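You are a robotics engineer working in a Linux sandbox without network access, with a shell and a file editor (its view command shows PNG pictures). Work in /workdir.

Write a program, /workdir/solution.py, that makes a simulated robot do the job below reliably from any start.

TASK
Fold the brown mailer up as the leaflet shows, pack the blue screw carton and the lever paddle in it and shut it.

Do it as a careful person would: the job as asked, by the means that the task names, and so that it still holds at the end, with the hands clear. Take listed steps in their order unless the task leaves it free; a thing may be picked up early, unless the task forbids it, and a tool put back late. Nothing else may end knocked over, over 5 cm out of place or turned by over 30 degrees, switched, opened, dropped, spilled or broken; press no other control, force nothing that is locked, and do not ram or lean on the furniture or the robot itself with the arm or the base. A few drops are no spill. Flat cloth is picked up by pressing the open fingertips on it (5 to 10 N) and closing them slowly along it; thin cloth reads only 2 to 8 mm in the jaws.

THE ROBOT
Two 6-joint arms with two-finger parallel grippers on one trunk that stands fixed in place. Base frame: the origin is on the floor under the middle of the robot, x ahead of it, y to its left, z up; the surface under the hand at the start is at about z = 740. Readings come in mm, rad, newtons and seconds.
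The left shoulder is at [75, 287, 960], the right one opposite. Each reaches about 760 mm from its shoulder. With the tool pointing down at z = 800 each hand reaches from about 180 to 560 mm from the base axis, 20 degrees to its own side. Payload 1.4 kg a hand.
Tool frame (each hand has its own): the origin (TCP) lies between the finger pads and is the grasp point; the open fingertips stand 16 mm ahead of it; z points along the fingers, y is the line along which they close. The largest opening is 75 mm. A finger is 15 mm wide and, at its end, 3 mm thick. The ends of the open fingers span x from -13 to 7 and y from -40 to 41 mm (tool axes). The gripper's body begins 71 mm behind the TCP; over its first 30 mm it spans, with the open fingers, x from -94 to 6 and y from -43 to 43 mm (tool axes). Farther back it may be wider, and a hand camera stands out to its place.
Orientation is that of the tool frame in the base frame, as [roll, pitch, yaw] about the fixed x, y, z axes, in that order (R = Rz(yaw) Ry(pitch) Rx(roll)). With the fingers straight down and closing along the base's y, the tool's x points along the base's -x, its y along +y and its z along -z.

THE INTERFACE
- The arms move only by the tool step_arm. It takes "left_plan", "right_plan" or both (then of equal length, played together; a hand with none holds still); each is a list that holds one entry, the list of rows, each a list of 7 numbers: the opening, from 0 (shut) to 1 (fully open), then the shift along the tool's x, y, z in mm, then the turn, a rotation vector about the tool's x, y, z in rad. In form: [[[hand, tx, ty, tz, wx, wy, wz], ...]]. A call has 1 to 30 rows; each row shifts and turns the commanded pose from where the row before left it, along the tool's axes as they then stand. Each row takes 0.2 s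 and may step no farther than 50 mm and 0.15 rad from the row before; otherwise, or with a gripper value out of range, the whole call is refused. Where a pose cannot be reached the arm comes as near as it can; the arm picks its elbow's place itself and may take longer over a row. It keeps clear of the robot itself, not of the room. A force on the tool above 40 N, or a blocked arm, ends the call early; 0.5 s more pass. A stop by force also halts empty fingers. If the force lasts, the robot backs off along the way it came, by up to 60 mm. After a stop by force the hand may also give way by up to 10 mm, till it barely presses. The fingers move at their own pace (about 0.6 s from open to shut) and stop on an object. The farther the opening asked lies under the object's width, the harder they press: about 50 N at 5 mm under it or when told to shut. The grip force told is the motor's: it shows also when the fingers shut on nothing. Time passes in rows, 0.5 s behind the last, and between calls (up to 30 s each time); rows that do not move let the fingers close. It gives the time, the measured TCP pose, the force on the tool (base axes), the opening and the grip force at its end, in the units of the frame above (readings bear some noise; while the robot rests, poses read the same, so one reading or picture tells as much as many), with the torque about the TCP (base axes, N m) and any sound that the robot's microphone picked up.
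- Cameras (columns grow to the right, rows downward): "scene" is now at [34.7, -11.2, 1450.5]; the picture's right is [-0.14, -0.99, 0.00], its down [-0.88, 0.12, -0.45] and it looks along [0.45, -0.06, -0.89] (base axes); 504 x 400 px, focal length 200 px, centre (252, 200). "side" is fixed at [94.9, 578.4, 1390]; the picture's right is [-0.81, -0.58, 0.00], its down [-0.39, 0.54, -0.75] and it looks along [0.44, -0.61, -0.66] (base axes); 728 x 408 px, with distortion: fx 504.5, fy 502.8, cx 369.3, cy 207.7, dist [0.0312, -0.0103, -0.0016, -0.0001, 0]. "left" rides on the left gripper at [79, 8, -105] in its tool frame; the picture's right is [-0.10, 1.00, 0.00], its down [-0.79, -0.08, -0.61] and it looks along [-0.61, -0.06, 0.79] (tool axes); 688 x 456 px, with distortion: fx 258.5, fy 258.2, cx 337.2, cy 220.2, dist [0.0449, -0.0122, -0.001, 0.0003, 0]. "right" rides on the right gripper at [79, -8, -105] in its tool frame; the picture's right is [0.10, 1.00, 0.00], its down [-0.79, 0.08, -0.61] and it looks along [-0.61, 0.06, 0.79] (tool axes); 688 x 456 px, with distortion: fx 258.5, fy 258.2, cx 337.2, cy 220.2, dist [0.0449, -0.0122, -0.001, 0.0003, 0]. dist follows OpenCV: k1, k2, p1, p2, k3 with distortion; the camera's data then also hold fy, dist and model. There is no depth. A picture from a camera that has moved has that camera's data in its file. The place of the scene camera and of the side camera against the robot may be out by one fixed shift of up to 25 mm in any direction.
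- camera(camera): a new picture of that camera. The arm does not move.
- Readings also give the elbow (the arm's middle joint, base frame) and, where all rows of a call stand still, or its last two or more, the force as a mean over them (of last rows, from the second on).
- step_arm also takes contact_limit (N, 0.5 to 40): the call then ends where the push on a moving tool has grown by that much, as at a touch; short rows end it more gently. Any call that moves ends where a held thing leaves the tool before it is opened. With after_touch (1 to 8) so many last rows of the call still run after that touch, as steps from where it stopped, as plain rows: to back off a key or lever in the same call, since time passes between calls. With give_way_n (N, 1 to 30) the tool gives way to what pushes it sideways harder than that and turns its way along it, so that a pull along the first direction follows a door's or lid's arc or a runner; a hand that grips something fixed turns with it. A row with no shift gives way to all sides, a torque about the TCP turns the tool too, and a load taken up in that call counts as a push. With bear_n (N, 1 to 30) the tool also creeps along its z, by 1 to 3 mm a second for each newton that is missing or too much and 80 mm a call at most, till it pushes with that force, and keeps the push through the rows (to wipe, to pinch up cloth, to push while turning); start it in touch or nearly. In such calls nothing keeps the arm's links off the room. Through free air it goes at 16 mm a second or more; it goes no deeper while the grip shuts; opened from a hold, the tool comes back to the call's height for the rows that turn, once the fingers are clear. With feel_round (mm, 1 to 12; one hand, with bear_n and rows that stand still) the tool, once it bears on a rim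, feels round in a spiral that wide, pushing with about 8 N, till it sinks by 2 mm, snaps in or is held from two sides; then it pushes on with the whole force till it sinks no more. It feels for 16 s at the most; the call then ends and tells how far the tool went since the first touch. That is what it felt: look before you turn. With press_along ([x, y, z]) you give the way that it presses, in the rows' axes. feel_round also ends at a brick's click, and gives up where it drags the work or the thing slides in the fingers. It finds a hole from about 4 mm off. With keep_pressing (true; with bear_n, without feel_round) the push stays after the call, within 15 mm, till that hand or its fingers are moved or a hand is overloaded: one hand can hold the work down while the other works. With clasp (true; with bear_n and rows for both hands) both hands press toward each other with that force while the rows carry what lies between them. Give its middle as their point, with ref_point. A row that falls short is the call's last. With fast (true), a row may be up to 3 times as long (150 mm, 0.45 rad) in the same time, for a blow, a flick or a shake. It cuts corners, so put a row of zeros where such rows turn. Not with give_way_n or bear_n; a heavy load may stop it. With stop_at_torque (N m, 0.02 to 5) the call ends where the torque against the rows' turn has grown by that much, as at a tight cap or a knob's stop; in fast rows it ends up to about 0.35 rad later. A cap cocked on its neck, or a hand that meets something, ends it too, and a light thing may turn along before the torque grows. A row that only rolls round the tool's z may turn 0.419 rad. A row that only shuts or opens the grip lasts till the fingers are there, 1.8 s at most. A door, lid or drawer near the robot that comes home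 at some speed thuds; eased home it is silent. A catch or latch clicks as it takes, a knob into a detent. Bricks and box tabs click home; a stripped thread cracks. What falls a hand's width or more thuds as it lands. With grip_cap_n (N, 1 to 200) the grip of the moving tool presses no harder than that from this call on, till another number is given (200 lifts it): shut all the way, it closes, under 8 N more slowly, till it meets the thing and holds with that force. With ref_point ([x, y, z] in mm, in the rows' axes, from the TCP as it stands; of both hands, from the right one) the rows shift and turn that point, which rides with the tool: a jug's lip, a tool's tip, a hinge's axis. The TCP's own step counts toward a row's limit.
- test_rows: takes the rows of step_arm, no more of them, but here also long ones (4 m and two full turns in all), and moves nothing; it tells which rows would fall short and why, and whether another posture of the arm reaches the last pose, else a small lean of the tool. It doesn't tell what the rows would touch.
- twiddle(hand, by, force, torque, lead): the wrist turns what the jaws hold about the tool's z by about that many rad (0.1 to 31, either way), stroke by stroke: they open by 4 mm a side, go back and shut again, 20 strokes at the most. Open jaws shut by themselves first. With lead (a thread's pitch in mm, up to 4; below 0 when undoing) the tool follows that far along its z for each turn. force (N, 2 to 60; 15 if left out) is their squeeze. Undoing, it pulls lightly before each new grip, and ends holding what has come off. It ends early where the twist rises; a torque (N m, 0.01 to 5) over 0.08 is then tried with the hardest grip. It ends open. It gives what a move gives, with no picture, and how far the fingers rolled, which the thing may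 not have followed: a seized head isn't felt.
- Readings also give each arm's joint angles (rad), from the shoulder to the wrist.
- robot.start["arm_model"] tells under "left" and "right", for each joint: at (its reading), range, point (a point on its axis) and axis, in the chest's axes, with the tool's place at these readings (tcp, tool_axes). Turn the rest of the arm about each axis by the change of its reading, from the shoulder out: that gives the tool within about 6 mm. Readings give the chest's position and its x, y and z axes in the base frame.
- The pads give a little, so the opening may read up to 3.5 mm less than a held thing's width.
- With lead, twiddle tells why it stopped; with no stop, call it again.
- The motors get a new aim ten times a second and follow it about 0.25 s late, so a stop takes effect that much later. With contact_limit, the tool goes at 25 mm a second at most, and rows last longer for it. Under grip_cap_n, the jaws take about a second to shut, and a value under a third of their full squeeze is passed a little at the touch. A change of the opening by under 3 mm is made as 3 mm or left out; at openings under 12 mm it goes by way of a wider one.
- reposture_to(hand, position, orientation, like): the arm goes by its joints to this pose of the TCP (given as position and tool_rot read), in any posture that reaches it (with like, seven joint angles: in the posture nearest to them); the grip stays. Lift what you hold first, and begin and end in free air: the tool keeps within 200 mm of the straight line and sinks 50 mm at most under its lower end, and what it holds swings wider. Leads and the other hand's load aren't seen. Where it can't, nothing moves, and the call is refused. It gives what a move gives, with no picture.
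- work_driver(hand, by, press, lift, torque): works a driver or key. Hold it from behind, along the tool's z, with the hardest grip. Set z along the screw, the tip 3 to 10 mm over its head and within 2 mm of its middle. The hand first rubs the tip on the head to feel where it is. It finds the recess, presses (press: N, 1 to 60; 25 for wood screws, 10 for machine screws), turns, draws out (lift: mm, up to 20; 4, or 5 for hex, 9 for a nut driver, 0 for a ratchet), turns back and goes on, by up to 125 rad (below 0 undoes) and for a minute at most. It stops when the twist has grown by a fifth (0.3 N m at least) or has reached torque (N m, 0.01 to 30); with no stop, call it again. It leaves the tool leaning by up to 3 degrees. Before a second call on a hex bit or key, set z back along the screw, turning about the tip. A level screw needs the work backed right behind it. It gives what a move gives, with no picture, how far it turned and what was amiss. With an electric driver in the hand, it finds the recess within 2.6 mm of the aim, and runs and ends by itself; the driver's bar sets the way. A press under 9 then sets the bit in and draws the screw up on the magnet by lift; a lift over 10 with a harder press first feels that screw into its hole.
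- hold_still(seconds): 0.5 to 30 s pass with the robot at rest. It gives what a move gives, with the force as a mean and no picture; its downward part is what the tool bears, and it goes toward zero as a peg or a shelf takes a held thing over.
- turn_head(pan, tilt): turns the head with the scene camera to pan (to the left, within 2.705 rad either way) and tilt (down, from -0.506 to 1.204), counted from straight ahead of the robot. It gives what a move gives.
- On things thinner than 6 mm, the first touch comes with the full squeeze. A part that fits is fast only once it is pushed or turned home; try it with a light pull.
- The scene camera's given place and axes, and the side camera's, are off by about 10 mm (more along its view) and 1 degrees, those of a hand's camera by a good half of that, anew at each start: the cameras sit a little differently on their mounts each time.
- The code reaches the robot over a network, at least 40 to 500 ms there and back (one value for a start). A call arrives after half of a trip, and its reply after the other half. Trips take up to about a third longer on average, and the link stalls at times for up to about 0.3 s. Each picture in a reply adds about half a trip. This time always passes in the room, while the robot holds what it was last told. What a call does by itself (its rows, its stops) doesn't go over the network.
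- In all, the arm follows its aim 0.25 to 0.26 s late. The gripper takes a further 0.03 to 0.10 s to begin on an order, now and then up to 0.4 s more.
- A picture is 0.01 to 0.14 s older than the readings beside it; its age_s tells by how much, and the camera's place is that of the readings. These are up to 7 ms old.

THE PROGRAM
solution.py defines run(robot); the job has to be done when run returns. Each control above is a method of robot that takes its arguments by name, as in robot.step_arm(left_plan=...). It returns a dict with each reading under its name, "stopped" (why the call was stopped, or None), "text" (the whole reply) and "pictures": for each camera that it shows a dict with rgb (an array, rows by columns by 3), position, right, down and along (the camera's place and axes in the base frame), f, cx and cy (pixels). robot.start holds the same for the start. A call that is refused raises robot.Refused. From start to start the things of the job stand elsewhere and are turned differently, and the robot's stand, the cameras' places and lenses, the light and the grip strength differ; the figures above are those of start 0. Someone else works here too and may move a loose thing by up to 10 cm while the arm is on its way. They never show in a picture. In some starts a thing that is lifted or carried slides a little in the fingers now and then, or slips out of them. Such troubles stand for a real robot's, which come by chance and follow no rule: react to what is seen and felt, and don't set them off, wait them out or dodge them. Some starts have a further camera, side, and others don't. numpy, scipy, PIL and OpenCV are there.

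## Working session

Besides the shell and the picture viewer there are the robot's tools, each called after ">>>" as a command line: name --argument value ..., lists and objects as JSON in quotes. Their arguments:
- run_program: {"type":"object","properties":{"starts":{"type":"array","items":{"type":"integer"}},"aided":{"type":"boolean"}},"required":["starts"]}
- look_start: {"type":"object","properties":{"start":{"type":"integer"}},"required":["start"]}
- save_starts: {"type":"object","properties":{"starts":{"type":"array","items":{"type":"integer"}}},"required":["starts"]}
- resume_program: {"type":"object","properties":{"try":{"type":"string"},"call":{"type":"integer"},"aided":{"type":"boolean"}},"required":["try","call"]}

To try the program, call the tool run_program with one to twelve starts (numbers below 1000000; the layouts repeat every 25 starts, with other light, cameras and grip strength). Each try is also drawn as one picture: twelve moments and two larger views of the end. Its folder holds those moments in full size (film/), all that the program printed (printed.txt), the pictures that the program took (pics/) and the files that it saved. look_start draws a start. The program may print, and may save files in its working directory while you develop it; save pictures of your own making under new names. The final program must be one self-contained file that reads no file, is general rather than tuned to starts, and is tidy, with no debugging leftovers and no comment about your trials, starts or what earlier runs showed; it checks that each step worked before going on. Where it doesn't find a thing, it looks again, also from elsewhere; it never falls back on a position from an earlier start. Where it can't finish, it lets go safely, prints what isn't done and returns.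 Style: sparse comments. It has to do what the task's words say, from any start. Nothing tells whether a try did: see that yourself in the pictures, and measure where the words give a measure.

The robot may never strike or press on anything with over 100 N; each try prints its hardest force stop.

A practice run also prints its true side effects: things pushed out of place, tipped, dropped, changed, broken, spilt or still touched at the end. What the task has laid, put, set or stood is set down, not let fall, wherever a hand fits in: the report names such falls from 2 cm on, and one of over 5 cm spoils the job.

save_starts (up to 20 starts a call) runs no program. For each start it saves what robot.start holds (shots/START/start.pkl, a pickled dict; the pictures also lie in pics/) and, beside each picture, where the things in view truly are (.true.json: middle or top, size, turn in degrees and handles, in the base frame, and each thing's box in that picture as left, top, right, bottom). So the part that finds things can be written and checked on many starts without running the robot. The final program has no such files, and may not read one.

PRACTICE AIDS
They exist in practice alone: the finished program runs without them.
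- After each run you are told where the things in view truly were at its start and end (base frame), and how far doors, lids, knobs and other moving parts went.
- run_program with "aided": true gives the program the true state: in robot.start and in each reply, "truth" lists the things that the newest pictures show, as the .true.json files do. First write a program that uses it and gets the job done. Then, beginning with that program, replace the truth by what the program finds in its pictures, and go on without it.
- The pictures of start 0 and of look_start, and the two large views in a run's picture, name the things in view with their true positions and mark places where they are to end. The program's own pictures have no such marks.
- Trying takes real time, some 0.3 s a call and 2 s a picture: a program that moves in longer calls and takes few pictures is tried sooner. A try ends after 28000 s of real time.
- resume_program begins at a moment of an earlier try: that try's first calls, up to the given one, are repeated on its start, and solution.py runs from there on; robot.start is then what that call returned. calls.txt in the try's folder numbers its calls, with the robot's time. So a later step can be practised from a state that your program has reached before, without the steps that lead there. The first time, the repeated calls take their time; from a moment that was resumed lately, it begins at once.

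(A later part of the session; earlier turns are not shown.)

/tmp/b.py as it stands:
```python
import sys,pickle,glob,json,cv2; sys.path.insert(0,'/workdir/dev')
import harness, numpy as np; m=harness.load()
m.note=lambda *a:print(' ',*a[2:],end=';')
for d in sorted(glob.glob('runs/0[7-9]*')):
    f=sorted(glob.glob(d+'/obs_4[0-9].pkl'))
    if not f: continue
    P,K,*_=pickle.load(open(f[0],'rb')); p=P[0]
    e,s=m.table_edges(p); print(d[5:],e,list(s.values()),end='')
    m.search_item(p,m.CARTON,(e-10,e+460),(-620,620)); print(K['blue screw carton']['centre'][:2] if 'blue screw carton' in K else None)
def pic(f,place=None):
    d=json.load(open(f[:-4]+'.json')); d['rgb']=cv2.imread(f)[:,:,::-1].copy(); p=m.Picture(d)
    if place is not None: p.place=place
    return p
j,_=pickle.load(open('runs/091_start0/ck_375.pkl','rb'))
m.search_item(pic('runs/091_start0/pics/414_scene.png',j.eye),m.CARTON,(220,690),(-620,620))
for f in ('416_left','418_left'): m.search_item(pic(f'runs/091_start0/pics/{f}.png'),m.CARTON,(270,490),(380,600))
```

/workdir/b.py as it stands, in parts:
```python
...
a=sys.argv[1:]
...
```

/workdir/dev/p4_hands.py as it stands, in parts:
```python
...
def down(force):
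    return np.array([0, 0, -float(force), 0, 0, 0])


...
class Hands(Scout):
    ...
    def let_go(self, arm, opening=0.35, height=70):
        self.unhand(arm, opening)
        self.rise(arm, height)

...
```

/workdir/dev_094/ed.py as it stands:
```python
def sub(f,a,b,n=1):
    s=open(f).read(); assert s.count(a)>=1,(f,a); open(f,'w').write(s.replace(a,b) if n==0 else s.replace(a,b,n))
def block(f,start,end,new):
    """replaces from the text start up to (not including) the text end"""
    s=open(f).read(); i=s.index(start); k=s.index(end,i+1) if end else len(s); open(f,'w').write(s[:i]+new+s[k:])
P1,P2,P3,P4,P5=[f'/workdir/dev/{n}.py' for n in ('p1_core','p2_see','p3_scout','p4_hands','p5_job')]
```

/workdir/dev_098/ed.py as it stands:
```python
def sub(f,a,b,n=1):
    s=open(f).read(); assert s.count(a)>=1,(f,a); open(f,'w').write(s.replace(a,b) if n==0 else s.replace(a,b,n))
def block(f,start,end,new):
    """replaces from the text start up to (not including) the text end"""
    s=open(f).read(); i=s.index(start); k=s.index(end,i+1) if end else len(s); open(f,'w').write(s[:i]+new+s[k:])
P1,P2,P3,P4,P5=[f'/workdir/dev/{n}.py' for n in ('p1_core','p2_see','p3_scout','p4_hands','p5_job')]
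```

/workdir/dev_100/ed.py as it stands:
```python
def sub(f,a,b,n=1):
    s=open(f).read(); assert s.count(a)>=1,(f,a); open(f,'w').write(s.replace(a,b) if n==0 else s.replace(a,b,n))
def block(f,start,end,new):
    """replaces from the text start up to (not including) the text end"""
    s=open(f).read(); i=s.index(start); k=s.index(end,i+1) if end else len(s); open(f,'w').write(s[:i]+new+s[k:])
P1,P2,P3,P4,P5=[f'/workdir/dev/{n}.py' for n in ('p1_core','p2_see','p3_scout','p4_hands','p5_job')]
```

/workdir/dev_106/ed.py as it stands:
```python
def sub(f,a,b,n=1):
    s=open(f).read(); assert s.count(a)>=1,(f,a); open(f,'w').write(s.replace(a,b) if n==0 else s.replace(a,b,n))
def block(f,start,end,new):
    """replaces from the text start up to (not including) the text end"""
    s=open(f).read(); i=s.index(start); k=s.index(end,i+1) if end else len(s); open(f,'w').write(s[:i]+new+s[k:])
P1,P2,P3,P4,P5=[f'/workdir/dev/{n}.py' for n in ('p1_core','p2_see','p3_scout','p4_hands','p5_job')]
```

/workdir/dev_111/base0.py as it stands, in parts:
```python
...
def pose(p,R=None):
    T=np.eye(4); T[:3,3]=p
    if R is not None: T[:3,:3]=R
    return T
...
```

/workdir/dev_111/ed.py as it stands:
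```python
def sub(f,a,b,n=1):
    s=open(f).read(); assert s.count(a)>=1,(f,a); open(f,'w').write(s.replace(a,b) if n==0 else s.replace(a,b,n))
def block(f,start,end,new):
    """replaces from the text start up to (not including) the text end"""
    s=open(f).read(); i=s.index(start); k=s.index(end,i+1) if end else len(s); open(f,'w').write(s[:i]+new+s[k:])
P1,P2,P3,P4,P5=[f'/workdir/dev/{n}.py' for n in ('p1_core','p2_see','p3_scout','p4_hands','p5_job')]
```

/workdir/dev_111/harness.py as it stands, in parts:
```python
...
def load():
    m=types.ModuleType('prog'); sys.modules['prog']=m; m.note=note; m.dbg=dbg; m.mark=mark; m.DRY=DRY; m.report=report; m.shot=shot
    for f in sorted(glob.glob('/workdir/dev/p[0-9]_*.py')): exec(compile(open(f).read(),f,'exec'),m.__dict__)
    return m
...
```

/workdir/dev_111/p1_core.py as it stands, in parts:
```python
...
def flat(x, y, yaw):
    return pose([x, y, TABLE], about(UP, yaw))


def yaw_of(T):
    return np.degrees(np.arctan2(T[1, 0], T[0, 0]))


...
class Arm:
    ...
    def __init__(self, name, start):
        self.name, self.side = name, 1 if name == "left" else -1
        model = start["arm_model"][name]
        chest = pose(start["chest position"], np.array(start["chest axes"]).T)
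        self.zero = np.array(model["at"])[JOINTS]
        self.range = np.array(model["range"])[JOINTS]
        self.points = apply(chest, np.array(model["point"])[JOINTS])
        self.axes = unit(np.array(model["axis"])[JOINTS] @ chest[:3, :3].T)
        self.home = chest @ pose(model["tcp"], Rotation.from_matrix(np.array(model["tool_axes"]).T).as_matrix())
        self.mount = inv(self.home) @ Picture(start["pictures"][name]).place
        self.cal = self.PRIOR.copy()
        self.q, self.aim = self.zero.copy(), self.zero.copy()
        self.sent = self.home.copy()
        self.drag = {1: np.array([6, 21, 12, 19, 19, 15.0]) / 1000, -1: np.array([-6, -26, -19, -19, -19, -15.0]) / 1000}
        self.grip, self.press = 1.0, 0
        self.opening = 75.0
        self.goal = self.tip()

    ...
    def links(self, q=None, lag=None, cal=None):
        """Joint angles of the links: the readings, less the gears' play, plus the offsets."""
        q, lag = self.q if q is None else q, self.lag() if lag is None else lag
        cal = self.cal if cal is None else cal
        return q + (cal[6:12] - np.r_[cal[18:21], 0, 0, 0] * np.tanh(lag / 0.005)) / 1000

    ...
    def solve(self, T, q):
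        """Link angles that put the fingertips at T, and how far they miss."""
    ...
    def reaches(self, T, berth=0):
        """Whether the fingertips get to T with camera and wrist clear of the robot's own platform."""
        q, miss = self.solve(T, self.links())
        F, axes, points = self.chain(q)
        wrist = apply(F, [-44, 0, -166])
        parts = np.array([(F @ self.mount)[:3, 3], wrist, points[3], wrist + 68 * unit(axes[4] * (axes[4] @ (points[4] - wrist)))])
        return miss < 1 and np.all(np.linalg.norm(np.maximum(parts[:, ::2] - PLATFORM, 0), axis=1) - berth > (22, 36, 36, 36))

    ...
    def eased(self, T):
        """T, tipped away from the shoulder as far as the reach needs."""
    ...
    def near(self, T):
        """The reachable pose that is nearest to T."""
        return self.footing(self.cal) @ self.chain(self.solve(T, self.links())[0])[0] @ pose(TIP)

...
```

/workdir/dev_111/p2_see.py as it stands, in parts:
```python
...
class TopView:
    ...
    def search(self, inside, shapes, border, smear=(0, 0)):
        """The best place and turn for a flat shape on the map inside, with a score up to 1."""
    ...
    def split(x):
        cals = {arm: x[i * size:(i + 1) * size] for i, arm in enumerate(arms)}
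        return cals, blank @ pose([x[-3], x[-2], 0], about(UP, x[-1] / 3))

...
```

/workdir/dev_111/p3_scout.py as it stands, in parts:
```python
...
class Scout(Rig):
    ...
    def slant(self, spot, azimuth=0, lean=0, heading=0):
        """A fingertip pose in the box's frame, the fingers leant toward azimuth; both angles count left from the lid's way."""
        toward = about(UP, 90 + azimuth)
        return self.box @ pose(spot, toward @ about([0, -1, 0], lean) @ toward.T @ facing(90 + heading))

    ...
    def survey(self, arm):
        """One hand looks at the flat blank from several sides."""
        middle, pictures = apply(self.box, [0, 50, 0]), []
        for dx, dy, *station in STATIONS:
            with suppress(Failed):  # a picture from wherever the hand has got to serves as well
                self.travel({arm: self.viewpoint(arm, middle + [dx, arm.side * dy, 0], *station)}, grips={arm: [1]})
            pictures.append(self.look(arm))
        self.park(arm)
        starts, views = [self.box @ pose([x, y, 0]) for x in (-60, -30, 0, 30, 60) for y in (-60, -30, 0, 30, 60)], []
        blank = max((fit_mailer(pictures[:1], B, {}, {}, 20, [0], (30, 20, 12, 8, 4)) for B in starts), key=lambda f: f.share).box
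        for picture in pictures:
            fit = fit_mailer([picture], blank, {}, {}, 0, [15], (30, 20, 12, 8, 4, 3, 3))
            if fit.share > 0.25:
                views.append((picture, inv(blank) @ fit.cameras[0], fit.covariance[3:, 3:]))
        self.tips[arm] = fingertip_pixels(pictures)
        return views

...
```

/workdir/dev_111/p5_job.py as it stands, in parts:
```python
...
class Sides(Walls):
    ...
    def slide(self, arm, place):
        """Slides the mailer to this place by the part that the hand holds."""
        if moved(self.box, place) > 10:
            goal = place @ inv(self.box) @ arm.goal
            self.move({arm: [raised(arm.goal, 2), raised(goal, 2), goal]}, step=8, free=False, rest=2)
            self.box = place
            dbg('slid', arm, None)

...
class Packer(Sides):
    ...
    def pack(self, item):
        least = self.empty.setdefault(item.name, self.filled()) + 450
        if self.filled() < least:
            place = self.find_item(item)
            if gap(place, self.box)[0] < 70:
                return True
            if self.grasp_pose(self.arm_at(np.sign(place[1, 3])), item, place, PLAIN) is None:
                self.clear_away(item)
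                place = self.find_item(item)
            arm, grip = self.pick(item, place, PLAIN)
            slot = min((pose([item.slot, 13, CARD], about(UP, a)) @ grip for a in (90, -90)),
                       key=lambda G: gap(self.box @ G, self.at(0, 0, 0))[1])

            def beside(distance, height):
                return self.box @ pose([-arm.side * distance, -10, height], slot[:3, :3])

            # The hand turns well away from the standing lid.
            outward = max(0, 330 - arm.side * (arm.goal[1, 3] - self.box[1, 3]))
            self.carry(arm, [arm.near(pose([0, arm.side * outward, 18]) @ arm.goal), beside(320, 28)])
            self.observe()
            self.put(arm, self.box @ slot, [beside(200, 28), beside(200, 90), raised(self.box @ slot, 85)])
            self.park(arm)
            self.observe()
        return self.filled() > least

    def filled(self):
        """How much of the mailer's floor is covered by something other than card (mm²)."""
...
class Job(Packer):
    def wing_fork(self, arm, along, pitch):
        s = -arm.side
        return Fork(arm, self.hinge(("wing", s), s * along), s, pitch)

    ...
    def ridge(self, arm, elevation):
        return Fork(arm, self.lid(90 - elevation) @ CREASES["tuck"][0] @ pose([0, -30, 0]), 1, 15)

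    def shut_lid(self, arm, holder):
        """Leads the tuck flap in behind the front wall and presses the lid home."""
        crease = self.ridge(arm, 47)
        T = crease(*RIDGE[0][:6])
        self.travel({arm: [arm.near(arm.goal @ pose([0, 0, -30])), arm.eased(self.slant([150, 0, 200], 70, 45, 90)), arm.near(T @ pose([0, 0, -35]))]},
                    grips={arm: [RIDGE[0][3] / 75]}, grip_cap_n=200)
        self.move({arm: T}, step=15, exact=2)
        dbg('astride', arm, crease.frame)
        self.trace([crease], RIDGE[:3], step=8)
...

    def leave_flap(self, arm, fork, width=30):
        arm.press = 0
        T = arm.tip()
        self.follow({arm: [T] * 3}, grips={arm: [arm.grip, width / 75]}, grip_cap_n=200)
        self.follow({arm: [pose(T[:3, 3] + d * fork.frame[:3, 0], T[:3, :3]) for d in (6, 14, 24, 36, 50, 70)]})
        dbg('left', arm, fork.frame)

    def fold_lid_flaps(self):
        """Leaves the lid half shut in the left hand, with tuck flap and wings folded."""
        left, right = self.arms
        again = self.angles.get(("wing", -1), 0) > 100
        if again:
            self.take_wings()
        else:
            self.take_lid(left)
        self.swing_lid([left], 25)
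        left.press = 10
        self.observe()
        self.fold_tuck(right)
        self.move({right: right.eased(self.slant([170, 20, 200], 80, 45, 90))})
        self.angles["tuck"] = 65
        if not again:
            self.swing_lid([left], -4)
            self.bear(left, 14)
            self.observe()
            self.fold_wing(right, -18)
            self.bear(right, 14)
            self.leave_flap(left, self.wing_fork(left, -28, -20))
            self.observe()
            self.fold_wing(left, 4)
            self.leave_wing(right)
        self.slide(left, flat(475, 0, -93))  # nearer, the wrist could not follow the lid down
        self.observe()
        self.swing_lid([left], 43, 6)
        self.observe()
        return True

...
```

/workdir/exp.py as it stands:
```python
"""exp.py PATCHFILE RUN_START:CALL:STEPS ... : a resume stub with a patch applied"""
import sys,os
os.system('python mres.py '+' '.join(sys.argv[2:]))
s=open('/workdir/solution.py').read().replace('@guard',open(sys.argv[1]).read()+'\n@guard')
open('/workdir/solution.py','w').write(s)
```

```bash
cd /workdir && python b.py 116_91 14-15 170 | cut -c1-170 | head -60; echo; python b.py 116_88 13 170
```

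```text
== fold the wings and the tuck flap call 463 t 957.7
#468 astride | box 1 -1 -1 |  | tip -17 2 -21 off 0 2 1 F -3 -8 21 o75 g0
#470 pinched lid | box 3 -1 0 | back=90 lid=-2 | tip -68 54 99 off -3 -2 -5 F 6 -22 6 o2 g30
#471 swung | box 2 -2 0 | lid=22 | tip -70 37 97 off -2 -3 2 F 4 -13 -5 o2 g30
#472 obs err [0.4 1.1] -0.6 moved [ 2.1 -0.5] -0.4 share 80  | 
#478 arc 30 47 1.0 | box -0 -1 1 | tuck flap=33 | tip 41 3 -5 off -1 3 1 F 0 -13 17 o56 g0
#479 arc 61 44 1.0 | box -0 -1 1 | lid=24 tuck flap=64 | tip 21 4 10 off 1 4 2 F -10 -2 3 o56 g0
#480 arc 94 40 1.0 | box -0 -1 1 | tuck flap=99 | tip -3 4 12 off 0 4 2 F -7 5 -11 o56 g0
#481 arc 122 35 1.0 | box 1 1 2 | tuck flap=127 | tip -19 3 1 off -2 3 -3 F -8 6 -13 o56 g1
#483 left | box 1 2 2 | tuck flap=70 | tip 51 3 3 off -0 -0 2 F 7 -1 -0 o56 g0
#485 swung | box 1 2 1 | lid=-5 | tip -72 57 96 off -4 1 -3 F -1 9 -7 o2 g29
#489 obs err [0.8 0.7] -0.1 moved [1.4 2.7] 0.4 share 90  | 
#496 obs err [0.6 1.1] -0.2 moved [-2.2 -3.6] -2.0 share 87 Rwing:13/12 | Lwing=2 Rwing=12
#496 arc 2 50 1.0 | box -1 -1 0 |  | tip 50 -4 -27 off 1 -4 3 F -3 5 15 o56 g0
#498 obs err [0.7 0.9] 0.0 moved [-0.8 -1.3] -0.8 share 86 Rwing:43/42 | Lwing=4 Rwing=42
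#498 arc 35 48 1.0 | box -1 -1 -0 |  | tip 40 -3 -1 off 1 -4 5 F -6 4 13 o56 g0
#500 obs err [0.9 1. ] -0.9 moved [0.1 0.1] 0.1 share 86 Rwing:75/75 | Rwing=75
#500 arc 71 47 1.0 | box -1 -1 1 |  | tip 15 -3 16 off -1 -3 6 F -5 -1 -4 o56 g0
#502 obs err [0.5 0.4] -0.8 moved [0.6 1.5] 1.1 share 82 Rwing:106/106 | Rwing=106
#502 arc 106 45 1.0 | box -1 -0 1 |  | tip -12 4 15 off -3 4 4 F -2 -3 -12 o56 g0
#504 obs err [0.2 1.6] -0.1 moved [0.6 1.2] 0.8 share 82 Rwing:121/118 | Lwing=2 Rwing=118
#504 arc 119 43 1.0 | box -0 -2 0 |  | tip -21 4 9 off -4 4 3 F -2 -3 -14 o56 g0
#506 pinched folded wing | box -2 -4 -1 | Lwing=4 Rwing=172 | tip 60 57 117 off 2 -0 3 F 1 10 -4 o5 g18
#511 left | box -3 -3 -2 | lid=-3 | tip 68 9 2 off 6 -2 -2 F 8 -0 -13 o30 g0
#512 obs err [0.9 1.8] -0.5 moved [-2.2 -0.9] -2.4 share 88  | 
#519 obs err [0.7 1.7] -0.6 moved [-0.2 -0.2] -0.2 share 87 Lwing:15/14 | Lwing=14
#519 arc 9 54 1.0 | box -1 -2 1 |  | tip 53 4 -19 off 3 4 2 F -11 -2 29 o56 g0
#521 obs err [0.8 1.3] -0.4 moved [ 0.2 -0.4] 0.2 share 87 Lwing:50/49 | Lwing=49
#521 arc 44 50 1.0 | box -1 -1 0 |  | tip 36 4 7 off 2 4 6 F -13 -4 21 o56 g0
#523 obs err [0.9 1.3] -0.4 moved [ 0.1 -0. ] -0.0 share 87 Lwing:82/81 | Lwing=81
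#523 arc 74 41 1.0 | box -1 -1 0 |  | tip 11 2 11 off 1 2 1 F -8 0 -1 o56 g0
#525 obs err [0.8 0.8] -0.7 moved [-0.2  0.5] -0.3 share 84 Lwing:111/115 | Lwing=115
#525 arc 110 40 1.0 | box -1 -1 1 |  | tip -14 0 9 off -2 0 1 F -4 -1 -6 o56 g0
#527 obs err [1.4 1.6] -0.1 moved [-0.4  0.7] -0.4 share 80 Lwing:120/128 | Lwing=128
#527 arc 123 38 1.0 | box -1 -2 0 |  | tip -21 1 4 off -4 0 -1 F -11 2 -2 o56 g1
#529 pinched folded wing | box -0 -1 1 | Lwing=172 | tip -63 58 133 off -5 -1 -3 F 0 8 0 o5 g24
#531 left | box 2 -0 3 tilt 1 | Rwing=104 | tip 51 -18 1 off 2 1 1 F 14 -0 -21 o30 g0
#532 slid | box 1 3 3 |  | tip -62 59 131 off -3 0 -5 F 10 -21 -6 o5 g22
#533 obs err [1.7 0.2] -0.9 moved [3.  3.2] 2.2 share 92  | 
#534 swung | box 0 -1 2 | lid=43 | tip -61 -1 113 off -3 -8 -3 F 7 -2 -11 o5 g22
#535 obs err [ 1.3 -0.3] -0.3 moved [ 1.7 -1.4] 1.6 share 90  | 
END 14@1084 172 103 70 43
== shut the lid call 535 t 1084.5
FAILED shut the lid the right hand cannot reach [409. -64. 866.]
#543 obs err [-0.1  1.3] -0.3 moved [  2.2 -15.6] -36.0 share 96 tuck flap:65/65 lid:30/38 | Lwing=103 lid=38 tuck flap=65
== shut the lid call 543 t 1109.3
#544 obs err [-0.   1.2] -0.2 moved [ 0.1 -0.1] 0.1 share 97 lid:30/38 tuck flap:64/65 | 
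  [ 545 STOP row 20 (left hand): the force on the tool passed its limit  forces before [0.9, -1.5, -4.4] [6.7, -3.9, 2.8] after [-22.7, -4.9, 12.9] [-0.5, 1.3, -5.7] ]
FAILED shut the lid stopped in row 20 (left hand): the force on the tool passed its limit at 56 N (the readings are from after the stop); the commanded pose is now the me
#552 obs err [0.  1.2] -0.3 moved [0.1 0. ] -0.1 share 96 tuck flap:64/65 lid:30/28 | lid=28
== shut the lid call 552 t 1134.7
#553 obs err [-0.1  1.2] -0.3 moved [-0.1 -0. ] -0.0 share 96 lid:30/28 tuck flap:64/65 | 
  [ 554 STOP row 18 (left hand): the force on the tool passed its limit  forces before [4.0, 1.1, 2.9] [-7.1, 4.6, -4.9] after [12.3, 3.7, -1.0] [-2.8, 0.9, -3.0] ]
FAILED shut the lid stopped in row 18 (left hand): the force on the tool passed its limit at 40 N (the readings are from after the stop); the commanded pose is now the me
#561 obs err [0.  1.2] -0.3 moved [ 0.1 -0. ] 0.1 share 97 tuck flap:64/65 lid:30/28 | 
== shut the lid call 561 t 1159.6
#562 obs err [-0.   1.2] -0.3 moved [-0. -0.] -0.0 share 97 lid:30/28 tuck flap:64/65 | 
  [ 563 STOP row 18 (left hand): the force on the tool passed its limit  forces before [6.4, 2.5, 3.2] [-6.8, 4.5, -4.6] after [13.5, 2.8, -0.5] [-1.4, -0.8, -2.0] ]
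FAILED shut the lid stopped in row 18 (left hand): the force on the tool passed its limit at 40 N (the readings are from after the stop); the commanded pose is now the me
#570 obs err [0.  1.3] -0.3 moved [0. 0.] -0.0 share 96 tuck flap:64/65 lid:30/28 | 

== pack the lever paddle call 386 t 726.0
filled 4292
filled 4324
#398 pinched lever paddle | box 1 -2 0 |  | tip 457 11 4 off 2 -3 -1 F -6 -1 -8 o17 g20
#401 obs err [-0.5  1.8] -0.4 moved [ 0.  -0.2] -0.0 share 88  | 
#406 set | box 1 -2 0 |  | tip 41 -4 7 off 4 -1 -0 F -6 4 -9 o17 g19
#410 obs err [-0.4  1.7] -0.4 moved [ 0.1 -0. ] 0.0 share 88  | 
filled 4684
== pack the lever paddle call 411 t 760.9
filled 4832
filled 4700
FAILED pack the lever paddle the lever paddle is not in sight
#440 obs err [-0.4  1.5] -0.3 moved [ 0.1 -0.2] 0.1 share 87 tuck flap:25/21 lid:-22/-20 | 
== pack the lever paddle call 440 t 802.2
filled 4776
filled 4696
FAILED pack the lever paddle the lever paddle is not in sight
#469 obs err [-0.5  1.8] -0.4 moved [-0.1  0.3] -0.0 share 90 tuck flap:24/21 lid:-22/-20 | 
== pack the lever paddle call 469 t 843.5
filled 4776
filled 4728
END 13@872
```

```bash
cd /workdir && python b.py 116_88 0-1 200 | head -20; cat > /tmp/t1.py <<'E'
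import sys; sys.path.insert(0,'/workdir/dev')
from harness import *
m=load()
j,n=pickle.load(open('/workdir/runs/116_start91/ck_535.pkl','rb'))
arm=j.right
print(j.box[:2,3],m.yaw_of(j.box),j.angles['lid'],j.angles['back']); print(arm.cal); print(j.left.cal)
crease=j.ridge(arm,47)
T=crease(*m.RIDGE[0][:6])
q=arm.links(); print('range',arm.range.T)
for name,P in [('a',arm.near(arm.goal @ m.pose([0,0,-30]))),('b',arm.eased(j.slant([150,0,200],70,45,90))),('c',T@m.pose([0,0,-35]))]+[(str(i),crease(*r[:6])) for i,r in enumerate(m.RIDGE)]+[(f'e{e}',j.ridge(arm,e)(*m.RIDGE[-1][:6])) for e in range(44,17,-6)]:
    q,miss=arm.solve(P,q); print(name,P[:3,3],np.array2string(q,precision=2),round(miss,1))
E
python /tmp/t1.py
```

```text
== move the screw carton aside call 43 t 65.1
#50 pinched screw carton | box 0 0 -0 |  | tip -108 -236 5 off 0 1 -0 F 0 1 -6 o45 g12
#54 set | box 0 0 -0 |  | tip -241 -442 8 off 0 -0 3 F -0 3 -11 o45 g11
END 0.0@96
== move the lever paddle aside call 58 t 96.1
#65 pinched lever paddle | box 0 0 -0 |  | tip 262 94 3 off 2 3 -2 F 2 -1 -4 o0 g29
FAILED move the lever paddle aside the jaws missed the lever paddle
#72 obs err [-0.1  0.1] 0.0 moved [-0.1  0.1] 0.0 share 96  | 
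== move the lever paddle aside call 72 t 122.4
#79 pinched lever paddle | box 0 -0 -0 |  | tip 279 74 4 off 1 -0 -1 F -1 -6 -5 o17 g20
#83 set | box 0 -0 -0 |  | tip 284 310 4 off 0 -1 0 F -1 -5 -7 o17 g19
END 0.2@150
== move the mailer within reach call 87 t 150.3
END 0.4@150
== move the screw carton aside call 87 t 150.3
END 0.6@153
== move the lever paddle aside call 89 t 153.0
END 0.8@154
== move the mailer within reach call 91 t 154.5
END 1.0@154
[476.6  -4.7] -89.24406012816979 43 90
[-17.9   4.   -5.6  -0.2 -20.2   2.3   9.4 -15.9 -15.6 -24.6   9.2 -17.7  -1.4  -3.4  -1.9 -15.3   4.3 -17.    3.9  -0.5  -0.5]
[ 5.7  6.8  1.3  8.7  7.3 -2.9 -1.3 12.8 15.1 19.2 -8.3 -5.7 -0.5 -5.1  1.9  1.5 -1.6  3.6  2.4  2.3 -1. ]
range [[-2.6 -1.5  0.  -1.5  0.  -2.1]
 [ 3.   2.1  3.1  1.5  3.1  2.1]]
a [ 445.8 -169.1  861.7] [-0.08  0.76  1.51  1.1   0.33 -1.69] 0.0
b [ 478.5 -154.7  940. ] [ 0.13  0.38  1.56  0.79  0.89 -1.29] 0.0
c [444.5 -44.2 919.7] [ 0.54  0.91  0.9   1.46  1.31 -1.03] 89.0
0 [442.6 -35.2 886. ] [ 0.55  0.92  0.9   1.39  1.31 -1.01] 59.5
1 [449.  -35.1 868. ] [ 0.55  0.95  0.9   1.34  1.31 -1.01] 52.0
2 [457.7 -35.  858.2] [ 0.55  0.95  0.9   1.27  1.33 -1.02] 35.2
3 [464.  -34.9 853.7] [ 0.56  0.87  0.99  1.1   1.37 -1.01] 0.0
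4 [469.7 -34.8 852.7] [ 0.57  0.78  1.17  0.92  1.43 -1.01] 0.0
e44 [467.4 -34.9 849.3] [ 0.59  0.72  1.29  0.81  1.46 -1.01] 0.0
e38 [463.2 -34.9 842.2] [ 0.61  0.64  1.49  0.61  1.53 -1.  ] 0.0
e32 [459.9 -35.  834.6] [ 0.64  0.58  1.67  0.41  1.59 -1.  ] 0.0
e26 [457.3 -35.  826.8] [ 0.67  0.54  1.82  0.21  1.66 -1.01] 0.0
e20 [455.6 -35.  818.7] [ 0.7   0.53  1.94  0.02  1.73 -1.02] 0.0
```

```bash
cd /workdir && python - <<'E'
import pickle,sys,cv2,numpy as np
sys.path.insert(0,'/workdir/dev')
from harness import *
m=load()
ims=[]
for n in (401,410):
    P,K,*_=pickle.load(open(f'runs/116_start88/obs_{n}.pkl','rb'))
    print(K['lever paddle'])
    ims.append(cv2.resize(np.asarray(P[0].rgb)[140:280,200:400],(800,560),interpolation=cv2.INTER_CUBIC))
cv2.imwrite('v/a.jpg',np.hstack(ims)[:,:,::-1])
import glob
for f in sorted(glob.glob('runs/116_start88/obs_*.pkl'),key=lambda f:int(f.split('_')[-1][:-4]))[:14]:
    P,K,*_=pickle.load(open(f,'rb')); k=K.get('lever paddle',{}); print(f.split('/')[-1],k.get('centre'),k.get('yaw'),k.get('tilt'),k.get('size'))
E
grep -n "PADDLE\b.*=\|CARTON.*=\|^Item" dev/p2_see.py
```

```text
{'name': 'lever paddle', 'centre': [375.0, -332.0, 780.0], 'size': [85.0, 37.0, 17.0], 'yaw': 178.0, 'tilt': 91, 'foot_top_z': [753.0, 808.0]}
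{'name': 'lever paddle', 'centre': [388.0, -51.0, 760.0], 'size': [85.0, 37.0, 17.0], 'yaw': 178.0, 'tilt': 90, 'foot_top_z': [733.0, 787.0]}
obs_42.pkl [280.0, -260.0, 748.0] -26.0 0 [85.0, 37.0, 17.0]
obs_72.pkl [266.0, -266.0, 757.0] -94.0 90 [85.0, 37.0, 17.0]
obs_93.pkl [398.0, -460.0, 757.0] 179.0 90 [85.0, 37.0, 17.0]
obs_113.pkl [398.0, -460.0, 757.0] 179.0 90 [85.0, 37.0, 17.0]
obs_122.pkl [398.0, -460.0, 757.0] 179.0 90 [85.0, 37.0, 17.0]
obs_124.pkl [398.0, -460.0, 757.0] 179.0 90 [85.0, 37.0, 17.0]
obs_143.pkl [398.0, -460.0, 757.0] 179.0 90 [85.0, 37.0, 17.0]
obs_159.pkl [398.0, -460.0, 757.0] 179.0 90 [85.0, 37.0, 17.0]
obs_180.pkl [398.0, -460.0, 757.0] 179.0 90 [85.0, 37.0, 17.0]
obs_189.pkl [398.0, -460.0, 757.0] 179.0 90 [85.0, 37.0, 17.0]
obs_197.pkl [398.0, -460.0, 757.0] 179.0 90 [85.0, 37.0, 17.0]
obs_206.pkl [398.0, -460.0, 757.0] 179.0 90 [85.0, 37.0, 17.0]
obs_217.pkl [398.0, -460.0, 757.0] 179.0 90 [85.0, 37.0, 17.0]
obs_225.pkl [398.0, -460.0, 757.0] 179.0 90 [85.0, 37.0, 17.0]
267:Item = namedtuple("Item", "name width height outline looks hold squeeze slot")
268:CARTON = Item("screw carton", 46, 21, np.array(mirrored([(37.5, -23), (37.5, 23)])), blue_and_white, 0, 12, -30)
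269:PADDLE = Item("lever paddle", 37, 17, np.array(mirrored([(7, -42), (8, -17), (18, 4), (18, 35), (12, 42)]))[:, ::-1], dark, 12, 20, 35)
```

View /workdir/v/a.jpg

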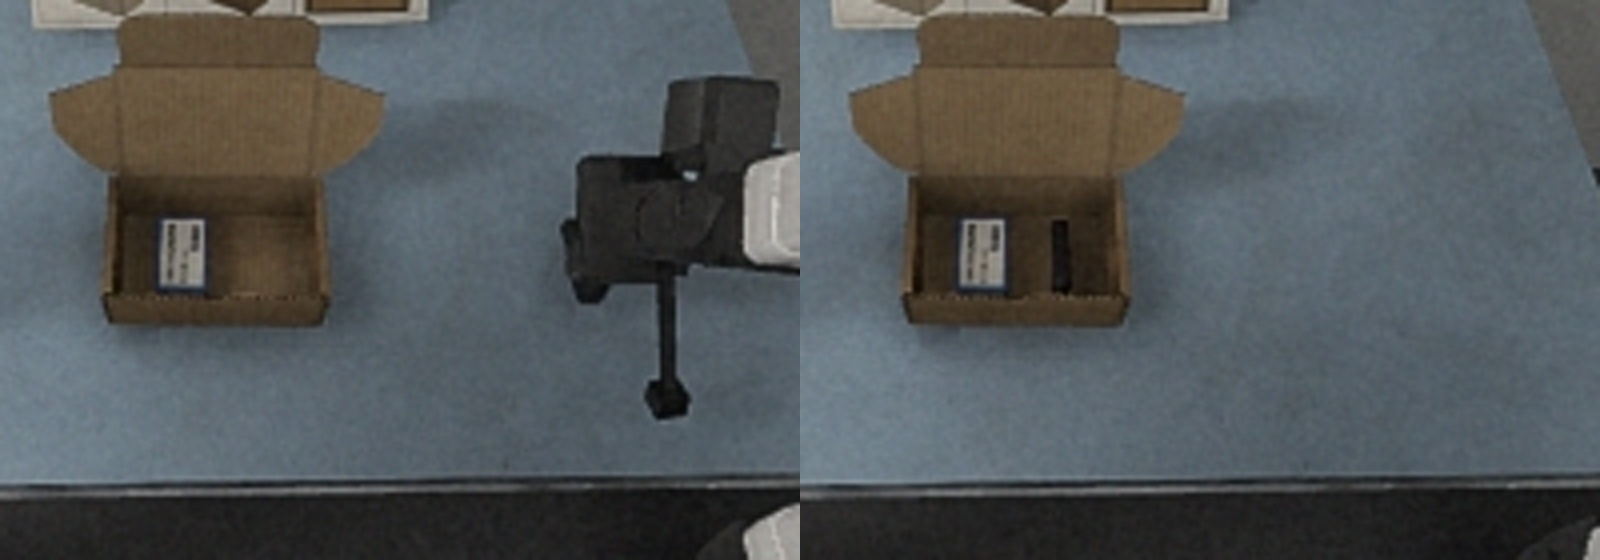

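```bash
cd /workdir && cat > /tmp/t1.py <<'E'
import sys,re; sys.path.insert(0,'/workdir/dev')
from harness import *
m=load(); m.BENT_ELBOW=0.2
J=[]
for d in sorted(glob.glob('/workdir/runs/1[01]*')):
    try: L=open(d+'/log.txt').read()
    except: continue
    r=re.search(r'== shut the lid call (\d+)',L)
    if not r: continue
    try: j,n=pickle.load(open(f'{d}/ck_{r[1]}.pkl','rb'))
    except Exception as e: continue
    arm=j.right; q=arm.links(); out=[]
    for P in [j.slant([150,0,200],70,45,90),j.ridge(arm,47)(*m.RIDGE[3][:6]),j.ridge(arm,47)(*m.RIDGE[0][:6])]:
        q,miss=arm.solve(P,q); out+=[q[2]]
    q=arm.links()
    for e in (44,35,26,20): q,miss=arm.solve(j.ridge(arm,e)(*m.RIDGE[-1][:6]),q)
    h=j.left; el=[e for e in range(44,10,-3) if h.reaches(j.lid(90-e)@h.grasp)]
    print(d[-11:],j.box[:2,3],round(m.yaw_of(j.box)),'elbow %.2f'%out[2],'calx %.0f'%arm.cal[0],'low',el[-1:], 'end q',np.array2string(q[2:4],precision=2))
E
python /tmp/t1.py | sort -k8 | awk '{print}' | sort -t'w' -k2 | head -50
```

```text
116_start91 [476.6  -4.7] -89 elbow 0.73 calx -18 low [26] end q [1.94 0.02]
107_start66 [478.9 -10.3] -88 elbow 0.89 calx -11 low [29] end q [ 2.   -0.06]
116_start87 [473.6 -10.6] -88 elbow 0.89 calx -13 low [29] end q [ 2.   -0.05]
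100_start16 [476.1  -7.7] -88 elbow 0.90 calx -12 low [29] end q [ 2.   -0.06]
107_start65 [479.6  -9.5] -88 elbow 0.90 calx -6 low [23] end q [ 2.01 -0.06]
116_start82 [478.5  -3.4] -88 elbow 0.94 calx 2 low [23] end q [ 2.01 -0.04]
116_start85 [478.1  -8.4] -88 elbow 0.96 calx -0 low [26] end q [ 2.03 -0.05]
105_start44 [472.6  -8.6] -88 elbow 0.96 calx -3 low [26] end q [ 2.03 -0.05]
100_start17 [478.6 -11.5] -89 elbow 0.96 calx -4 low [23] end q [ 2.02 -0.06]
107_start67 [474.7  -6. ] -89 elbow 0.97 calx -4 low [26] end q [ 2.02 -0.06]
105_start28 [475.6  -7.6] -88 elbow 0.97 calx -4 low [26] end q [ 2.04 -0.07]
111_start74 [477.6  -9.2] -89 elbow 0.97 calx -6 low [26] end q [ 2.02 -0.08]
107_start63 [478.   -8.9] -90 elbow 0.98 calx -3 low [23] end q [ 2.02 -0.06]
111_start78 [476.4  -8.3] -88 elbow 0.98 calx -4 low [26] end q [ 2.04 -0.07]
107_start60 [478.6 -11.1] -88 elbow 0.98 calx 1 low [26] end q [ 2.03 -0.06]
116_start90 [475.1  -8.2] -88 elbow 0.99 calx -0 low [23] end q [ 2.03 -0.06]
107_start55 [476.7 -12. ] -89 elbow 0.99 calx -0 low [26] end q [ 2.03 -0.05]
105_start49 [474.2  -9.3] -88 elbow 0.99 calx -6 low [26] end q [ 2.04 -0.08]
105_start35 [475.5 -10.4] -88 elbow 0.99 calx 0 low [26] end q [ 2.04 -0.05]
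116_start84 [479.  -10.3] -89 elbow 0.99 calx 3 low [23] end q [ 2.04 -0.05]
105_start30 [477.4 -14.1] -88 elbow 1.00 calx -2 low [26] end q [ 2.05 -0.07]
111_start69 [474.3  -8.9] -88 elbow 1.00 calx -2 low [26] end q [ 2.05 -0.07]
111_start79 [477.1  -7.1] -89 elbow 1.00 calx 0 low [23] end q [ 2.04 -0.06]
116_start81 [477.8 -11.9] -88 elbow 1.00 calx 3 low [23] end q [ 2.04 -0.06]
107_start57 [475.6 -12.1] -89 elbow 1.01 calx 0 low [23] end q [ 2.04 -0.07]
107_start64 [476.9  -7.5] -88 elbow 1.01 calx 3 low [23] end q [ 2.04 -0.07]
116_start80 [475.7  -9.7] -88 elbow 1.01 calx 4 low [29] end q [ 2.05 -0.07]
105_start46 [478.2  -8.8] -89 elbow 1.01 calx 5 low [23] end q [ 2.04 -0.06]
116_start88 [473.7 -10.2] -89 elbow 1.02 calx -3 low [26] end q [ 2.05 -0.08]
100_start15 [473.4 -10. ] -88 elbow 1.02 calx 1 low [23] end q [ 2.06 -0.07]
100_start20 [477.6 -12.1] -88 elbow 1.02 calx 1 low [23] end q [ 2.06 -0.08]
111_start61 [480.7 -12.4] -89 elbow 1.02 calx 3 low [20] end q [ 2.05 -0.06]
111_start77 [474.6  -5.5] -88 elbow 1.02 calx 4 low [26] end q [ 2.05 -0.07]
107_start68 [478.8 -12.4] -88 elbow 1.02 calx 5 low [20] end q [ 2.05 -0.07]
111_start70 [480.5  -4. ] -89 elbow 1.02 calx 7 low [23] end q [ 2.04 -0.06]
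111_start59 [474.7 -11.5] -88 elbow 1.03 calx 3 low [26] end q [ 2.06 -0.06]
111_start73 [476.8  -8.6] -89 elbow 1.03 calx 4 low [20] end q [ 2.05 -0.07]
116_start89 [472.8 -10.9] -88 elbow 1.05 calx 2 low [23] end q [ 2.07 -0.07]
116_start86 [470.2  -6.4] -87 elbow 1.06 calx 2 low [26] end q [ 2.08 -0.08]
116_start83 [476.1  -9.3] -88 elbow 1.09 calx 12 low [23] end q [ 2.08 -0.08]
105_start48 [469.2  -9.1] -89 elbow 1.09 calx 4 low [23] end q [ 2.07 -0.08]
111_start75 [470.9 -17. ] -89 elbow 1.11 calx 0 low [26] end q [ 2.11 -0.1 ]
111_start71 [474.4  -7.3] -88 elbow 1.16 calx 15 low [26] end q [ 2.12 -0.11]
```

```bash
cd /workdir/dev && python - <<'E'
from ed import *
sub(P5,'''        self.slide(left, flat(475, 0, -93))  # nearer, the wrist could not follow the lid down
''','''        self.slide(left, self.far_place())
''')
sub(P5,'''    def shut_lid(self, arm, holder):''','''    def far_place(self):
        """As far off as the right hand reaches over the lid: nearer, the left wrist could not follow the lid down."""
        over = inv(self.box) @ self.ridge(self.right, 47)(*RIDGE[0][:6])
        return flat(next((x for x in range(475, 440, -3) if self.right.reaches(flat(x + 6, -6, -88) @ over)), 440), 0, -93)

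    def shut_lid(self, arm, holder):''')
sub(P5,'''    def leave_flap(self, arm, fork, width=30):
        arm.press = 0
''','''    def leave_flap(self, arm, fork, width=30):
        arm.press, arm.grasp = 0, None
''')
sub(P5,'''            with suppress(Failed):
                self.let_go(arm, min(1, arm.opening / 75 + 0.4), 110)
''','''            with suppress(Failed):
                if arm.grasp is not None:  # rising would drag the lid along
                    self.leave_flap(arm, self.wing_fork(arm, 0, -17))
                self.let_go(arm, min(1, arm.opening / 75 + 0.4), 110)
''')
sub(P1,'self.grip, self.press = 1.0, 0','self.grip, self.press, self.grasp = 1.0, 0, None')
sub(P5,"self.filled()) + 450","self.filled()) + 260")
E
grep -n "grasp\b" p*.py | cut -c1-150
cd .. && cat > /tmp/pa.py <<'E'
m.Arm.grasp=None
_go=go
def go(j,*a):
    j.right.grasp=None; _go(j,*a)
E
python exp.py /tmp/pa.py 116_91:535:15-15
```

```text
p1_core.py:129:        self.grip, self.press, self.grasp = 1.0, 0, None
p5_job.py:618:        arm.grasp = inv(self.lid()) @ arm.tip()
p5_job.py:626:        self.follow({arm: [self.lid(a) @ arm.grasp for a in steps] for arm in arms}, push={arm: down(weight) for arm in arms}, rest=2)
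p5_job.py:672:            fork.arm.grasp = inv(self.lid()) @ fork.arm.goal
p5_job.py:712:        elevations = [e for e in range(44, 24, -3) if holder.reaches(self.lid(90 - e) @ holder.grasp)] or [47]
p5_job.py:714:        self.follow({arm: [fork(*RIDGE[-1][:6]) for fork in forks], holder: [self.lid(90 - e) @ holder.grasp for e in elevations]},
p5_job.py:748:        arm.press, arm.grasp = 0, None
p5_job.py:810:                if arm.grasp is not None:  # rising would drag the lid along
{1084.5: ((116, 535, 'start91'), 15.0, 15.0)}
```

>>> resume_program --try "116_start91" --call 535 --aided true

```text
start 91: the program ran to its end; ended at 1224 s after 46 calls; force stops 4, the hardest at 40 N; side effects: none; picture: runs/117_start91/film.png
truly, at the start (base frame, mm): brown mailer middle [402.0, -59.0, 741.0], turned -64.0 degrees; blue screw carton middle [438.0, 294.0, 750.0], turned 100.0 degrees; brown mailer inside top [406.0, -57.0, 743.0], turned -64.0 degrees; lever paddle middle [338.0, -377.0, 748.0], turned 148.0 degrees; brown mailer left inner wall middle [314.0, 118.0, 741.0], turned to 0.0 degrees (shut 90.0, open 0.0); brown mailer left wall top middle [330.0, 86.0, 741.0], turned to 0.0 degrees (shut 90.0, open 0.0); brown mailer left front ear middle [273.0, 5.0, 741.0], turned to -0.0 degrees (shut 90.0, open 0.0); brown mailer left outer wall middle [346.0, 54.0, 741.0], turned to -0.0 degrees (shut 90.0, open 0.0); brown mailer front wall middle [323.0, -98.0, 741.0], turned to 0.0 degrees (shut 90.0, open 0.0); brown mailer right front ear middle [375.0, -201.0, 741.0], turned to -0.0 degrees (shut 90.0, open 0.0); brown mailer left back ear middle [430.0, 83.0, 741.0], turned to 0.0 degrees (shut 90.0, open 0.0); brown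 mailer right outer wall middle [458.0, -172.0, 741.0], turned to -0.0 degrees (shut 90.0, open 0.0); brown mailer right wall top middle [474.0, -204.0, 741.0], turned to 0.0 degrees (shut 90.0, open 0.0); brown mailer right inner wall middle [490.0, -235.0, 741.0], turned to 0.0 degrees (shut 90.0, open 0.0); brown mailer back wall middle [482.0, -19.0, 741.0], turned to -0.0 degrees (shut 90.0, open 0.0); brown mailer right back ear middle [532.0, -123.0, 741.0], turned to 0.0 degrees (shut 90.0, open 0.0)
truly, at the end (base frame, mm): brown mailer middle [462.0, -11.0, 741.0], turned -105.0 degrees; blue screw carton middle [477.0, 19.0, 753.0], turned 166.0 degrees; brown mailer inside top [466.0, -12.0, 743.0], turned -105.0 degrees; lever paddle middle [463.0, -55.0, 751.0], turned 166.0 degrees; brown mailer right wall top middle [439.0, -99.0, 807.0], turned to 86.8 degrees (shut 90.0, open 0.0); brown mailer right lid wing middle [449.0, -87.0, 842.0], turned to 103.2 degrees (shut 90.0, open 0.0); brown mailer right outer wall middle [438.0, -102.0, 774.0], turned to 89.6 degrees (shut 90.0, open 0.0); brown mailer right front ear middle [408.0, -90.0, 773.0], turned to 89.5 degrees (shut 90.0, open 0.0); brown mailer right inner wall middle [440.0, -95.0, 775.0], turned to 92.6 degrees (shut 90.0, open 0.0); brown mailer right back ear middle [469.0, -106.0, 772.0], turned to 89.5 degrees (shut 90.0, open 0.0)
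truly, parts that move: brown mailer left inner wall turns from 90 (shut) to 0 (open) degrees: 0 at the start, 0 to 109.6 on the way, 96.9 at the end; brown mailer left wall top turns from 90 (shut) to 0 (open) degrees: 0 at the start, -2.4 to 82.5 on the way, 82.4 at the end; brown mailer left front ear turns from 90 (shut) to 0 (open) degrees: -0 at the start, -72.3 to 152.8 on the way, 89.5 at the end; brown mailer left outer wall turns from 90 (shut) to 0 (open) degrees: -0 at the start, -0 to 90.7 on the way, 89.6 at the end; brown mailer front wall turns from 90 (shut) to 0 (open) degrees: 0 at the start, -0.2 to 159.3 on the way, 89.5 at the end; brown mailer right front ear turns from 90 (shut) to 0 (open) degrees: -0 at the start, -66.3 to 157.3 on the way, 89.5 at the end; brown mailer left back ear turns from 90 (shut) to 0 (open) degrees: 0 at the start, -26.8 to 172 on the way, 89.5 at the end; brown mailer right outer wall turns from 90 (shut) to 0 (open) degrees: -0 at the start, -0.1 to 90.4 on the way, 89.6 at the end
```

```bash
cd /workdir && python b.py 117_91 15 170 | head -12; python - <<'E'
import cv2,glob,numpy as np
fs=sorted(glob.glob('/workdir/runs/117_start91/film/*')); print([f.split('/')[-1] for f in fs])
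ims=[cv2.resize(cv2.imread(f),(500,375)) for f in fs[:6]]
cv2.imwrite('/workdir/v/a.jpg',np.vstack([np.hstack(ims[:3]),np.hstack(ims[3:])]))
E
```

```text
== shut the lid call 535 t 1084.9
FAILED shut the lid the right hand cannot reach [409. -64. 866.]
#538 left | box -0 -8 -10 | Lbe=90 Lfe=90 Linner=97 Lwing=103 Louter=90 Lrim=82 lid=51 Rfe=90 Rinner=93 Rwing=103 Router=90 Rrim=87 tuck flap=70 | tip 55 -3 10 off 5 0 -2
#545 obs err [1.5 1.2] -0.6 moved [  4.2 -20. ] -16.3 share 86 tuck flap:65/70 lid:32/52 | back=91 front=90 Rbe=90
== shut the lid call 545 t 1112.4
#546 obs err [1.5 1.2] -0.6 moved [0. 0.] -0.0 share 87 lid:32/52 tuck flap:66/70 | 
#547 beside | box -1 -1 1 |  | tip 49 -1 19 off 0 4 3 F -39 -19 22 o50 g0
FAILED shut the lid the left hand cannot reach [507. 107. 864.]
#554 obs err [1.5 1.2] -0.6 moved [ 0.  -0.1] -0.0 share 87 tuck flap:66/70 lid:32/30 | lid=30
== shut the lid call 554 t 1140.0
#555 obs err [1.5 1.3] -0.6 moved [-0.   0.1] 0.0 share 86 lid:32/30 tuck flap:66/70 | 
#556 beside | box -1 -1 1 |  | tip 48 -2 20 off -0 3 3 F -30 -16 18 o50 g0
['00_0s.png', '01_52s.png', '02_105s.png', '03_168s.png', '04_268s.png', '05_426s.png', '06_658s.png', '07_814s.png', '08_1003s.png', '09_1114s.png', '10_1169s.png', '11_1224s.png']
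```

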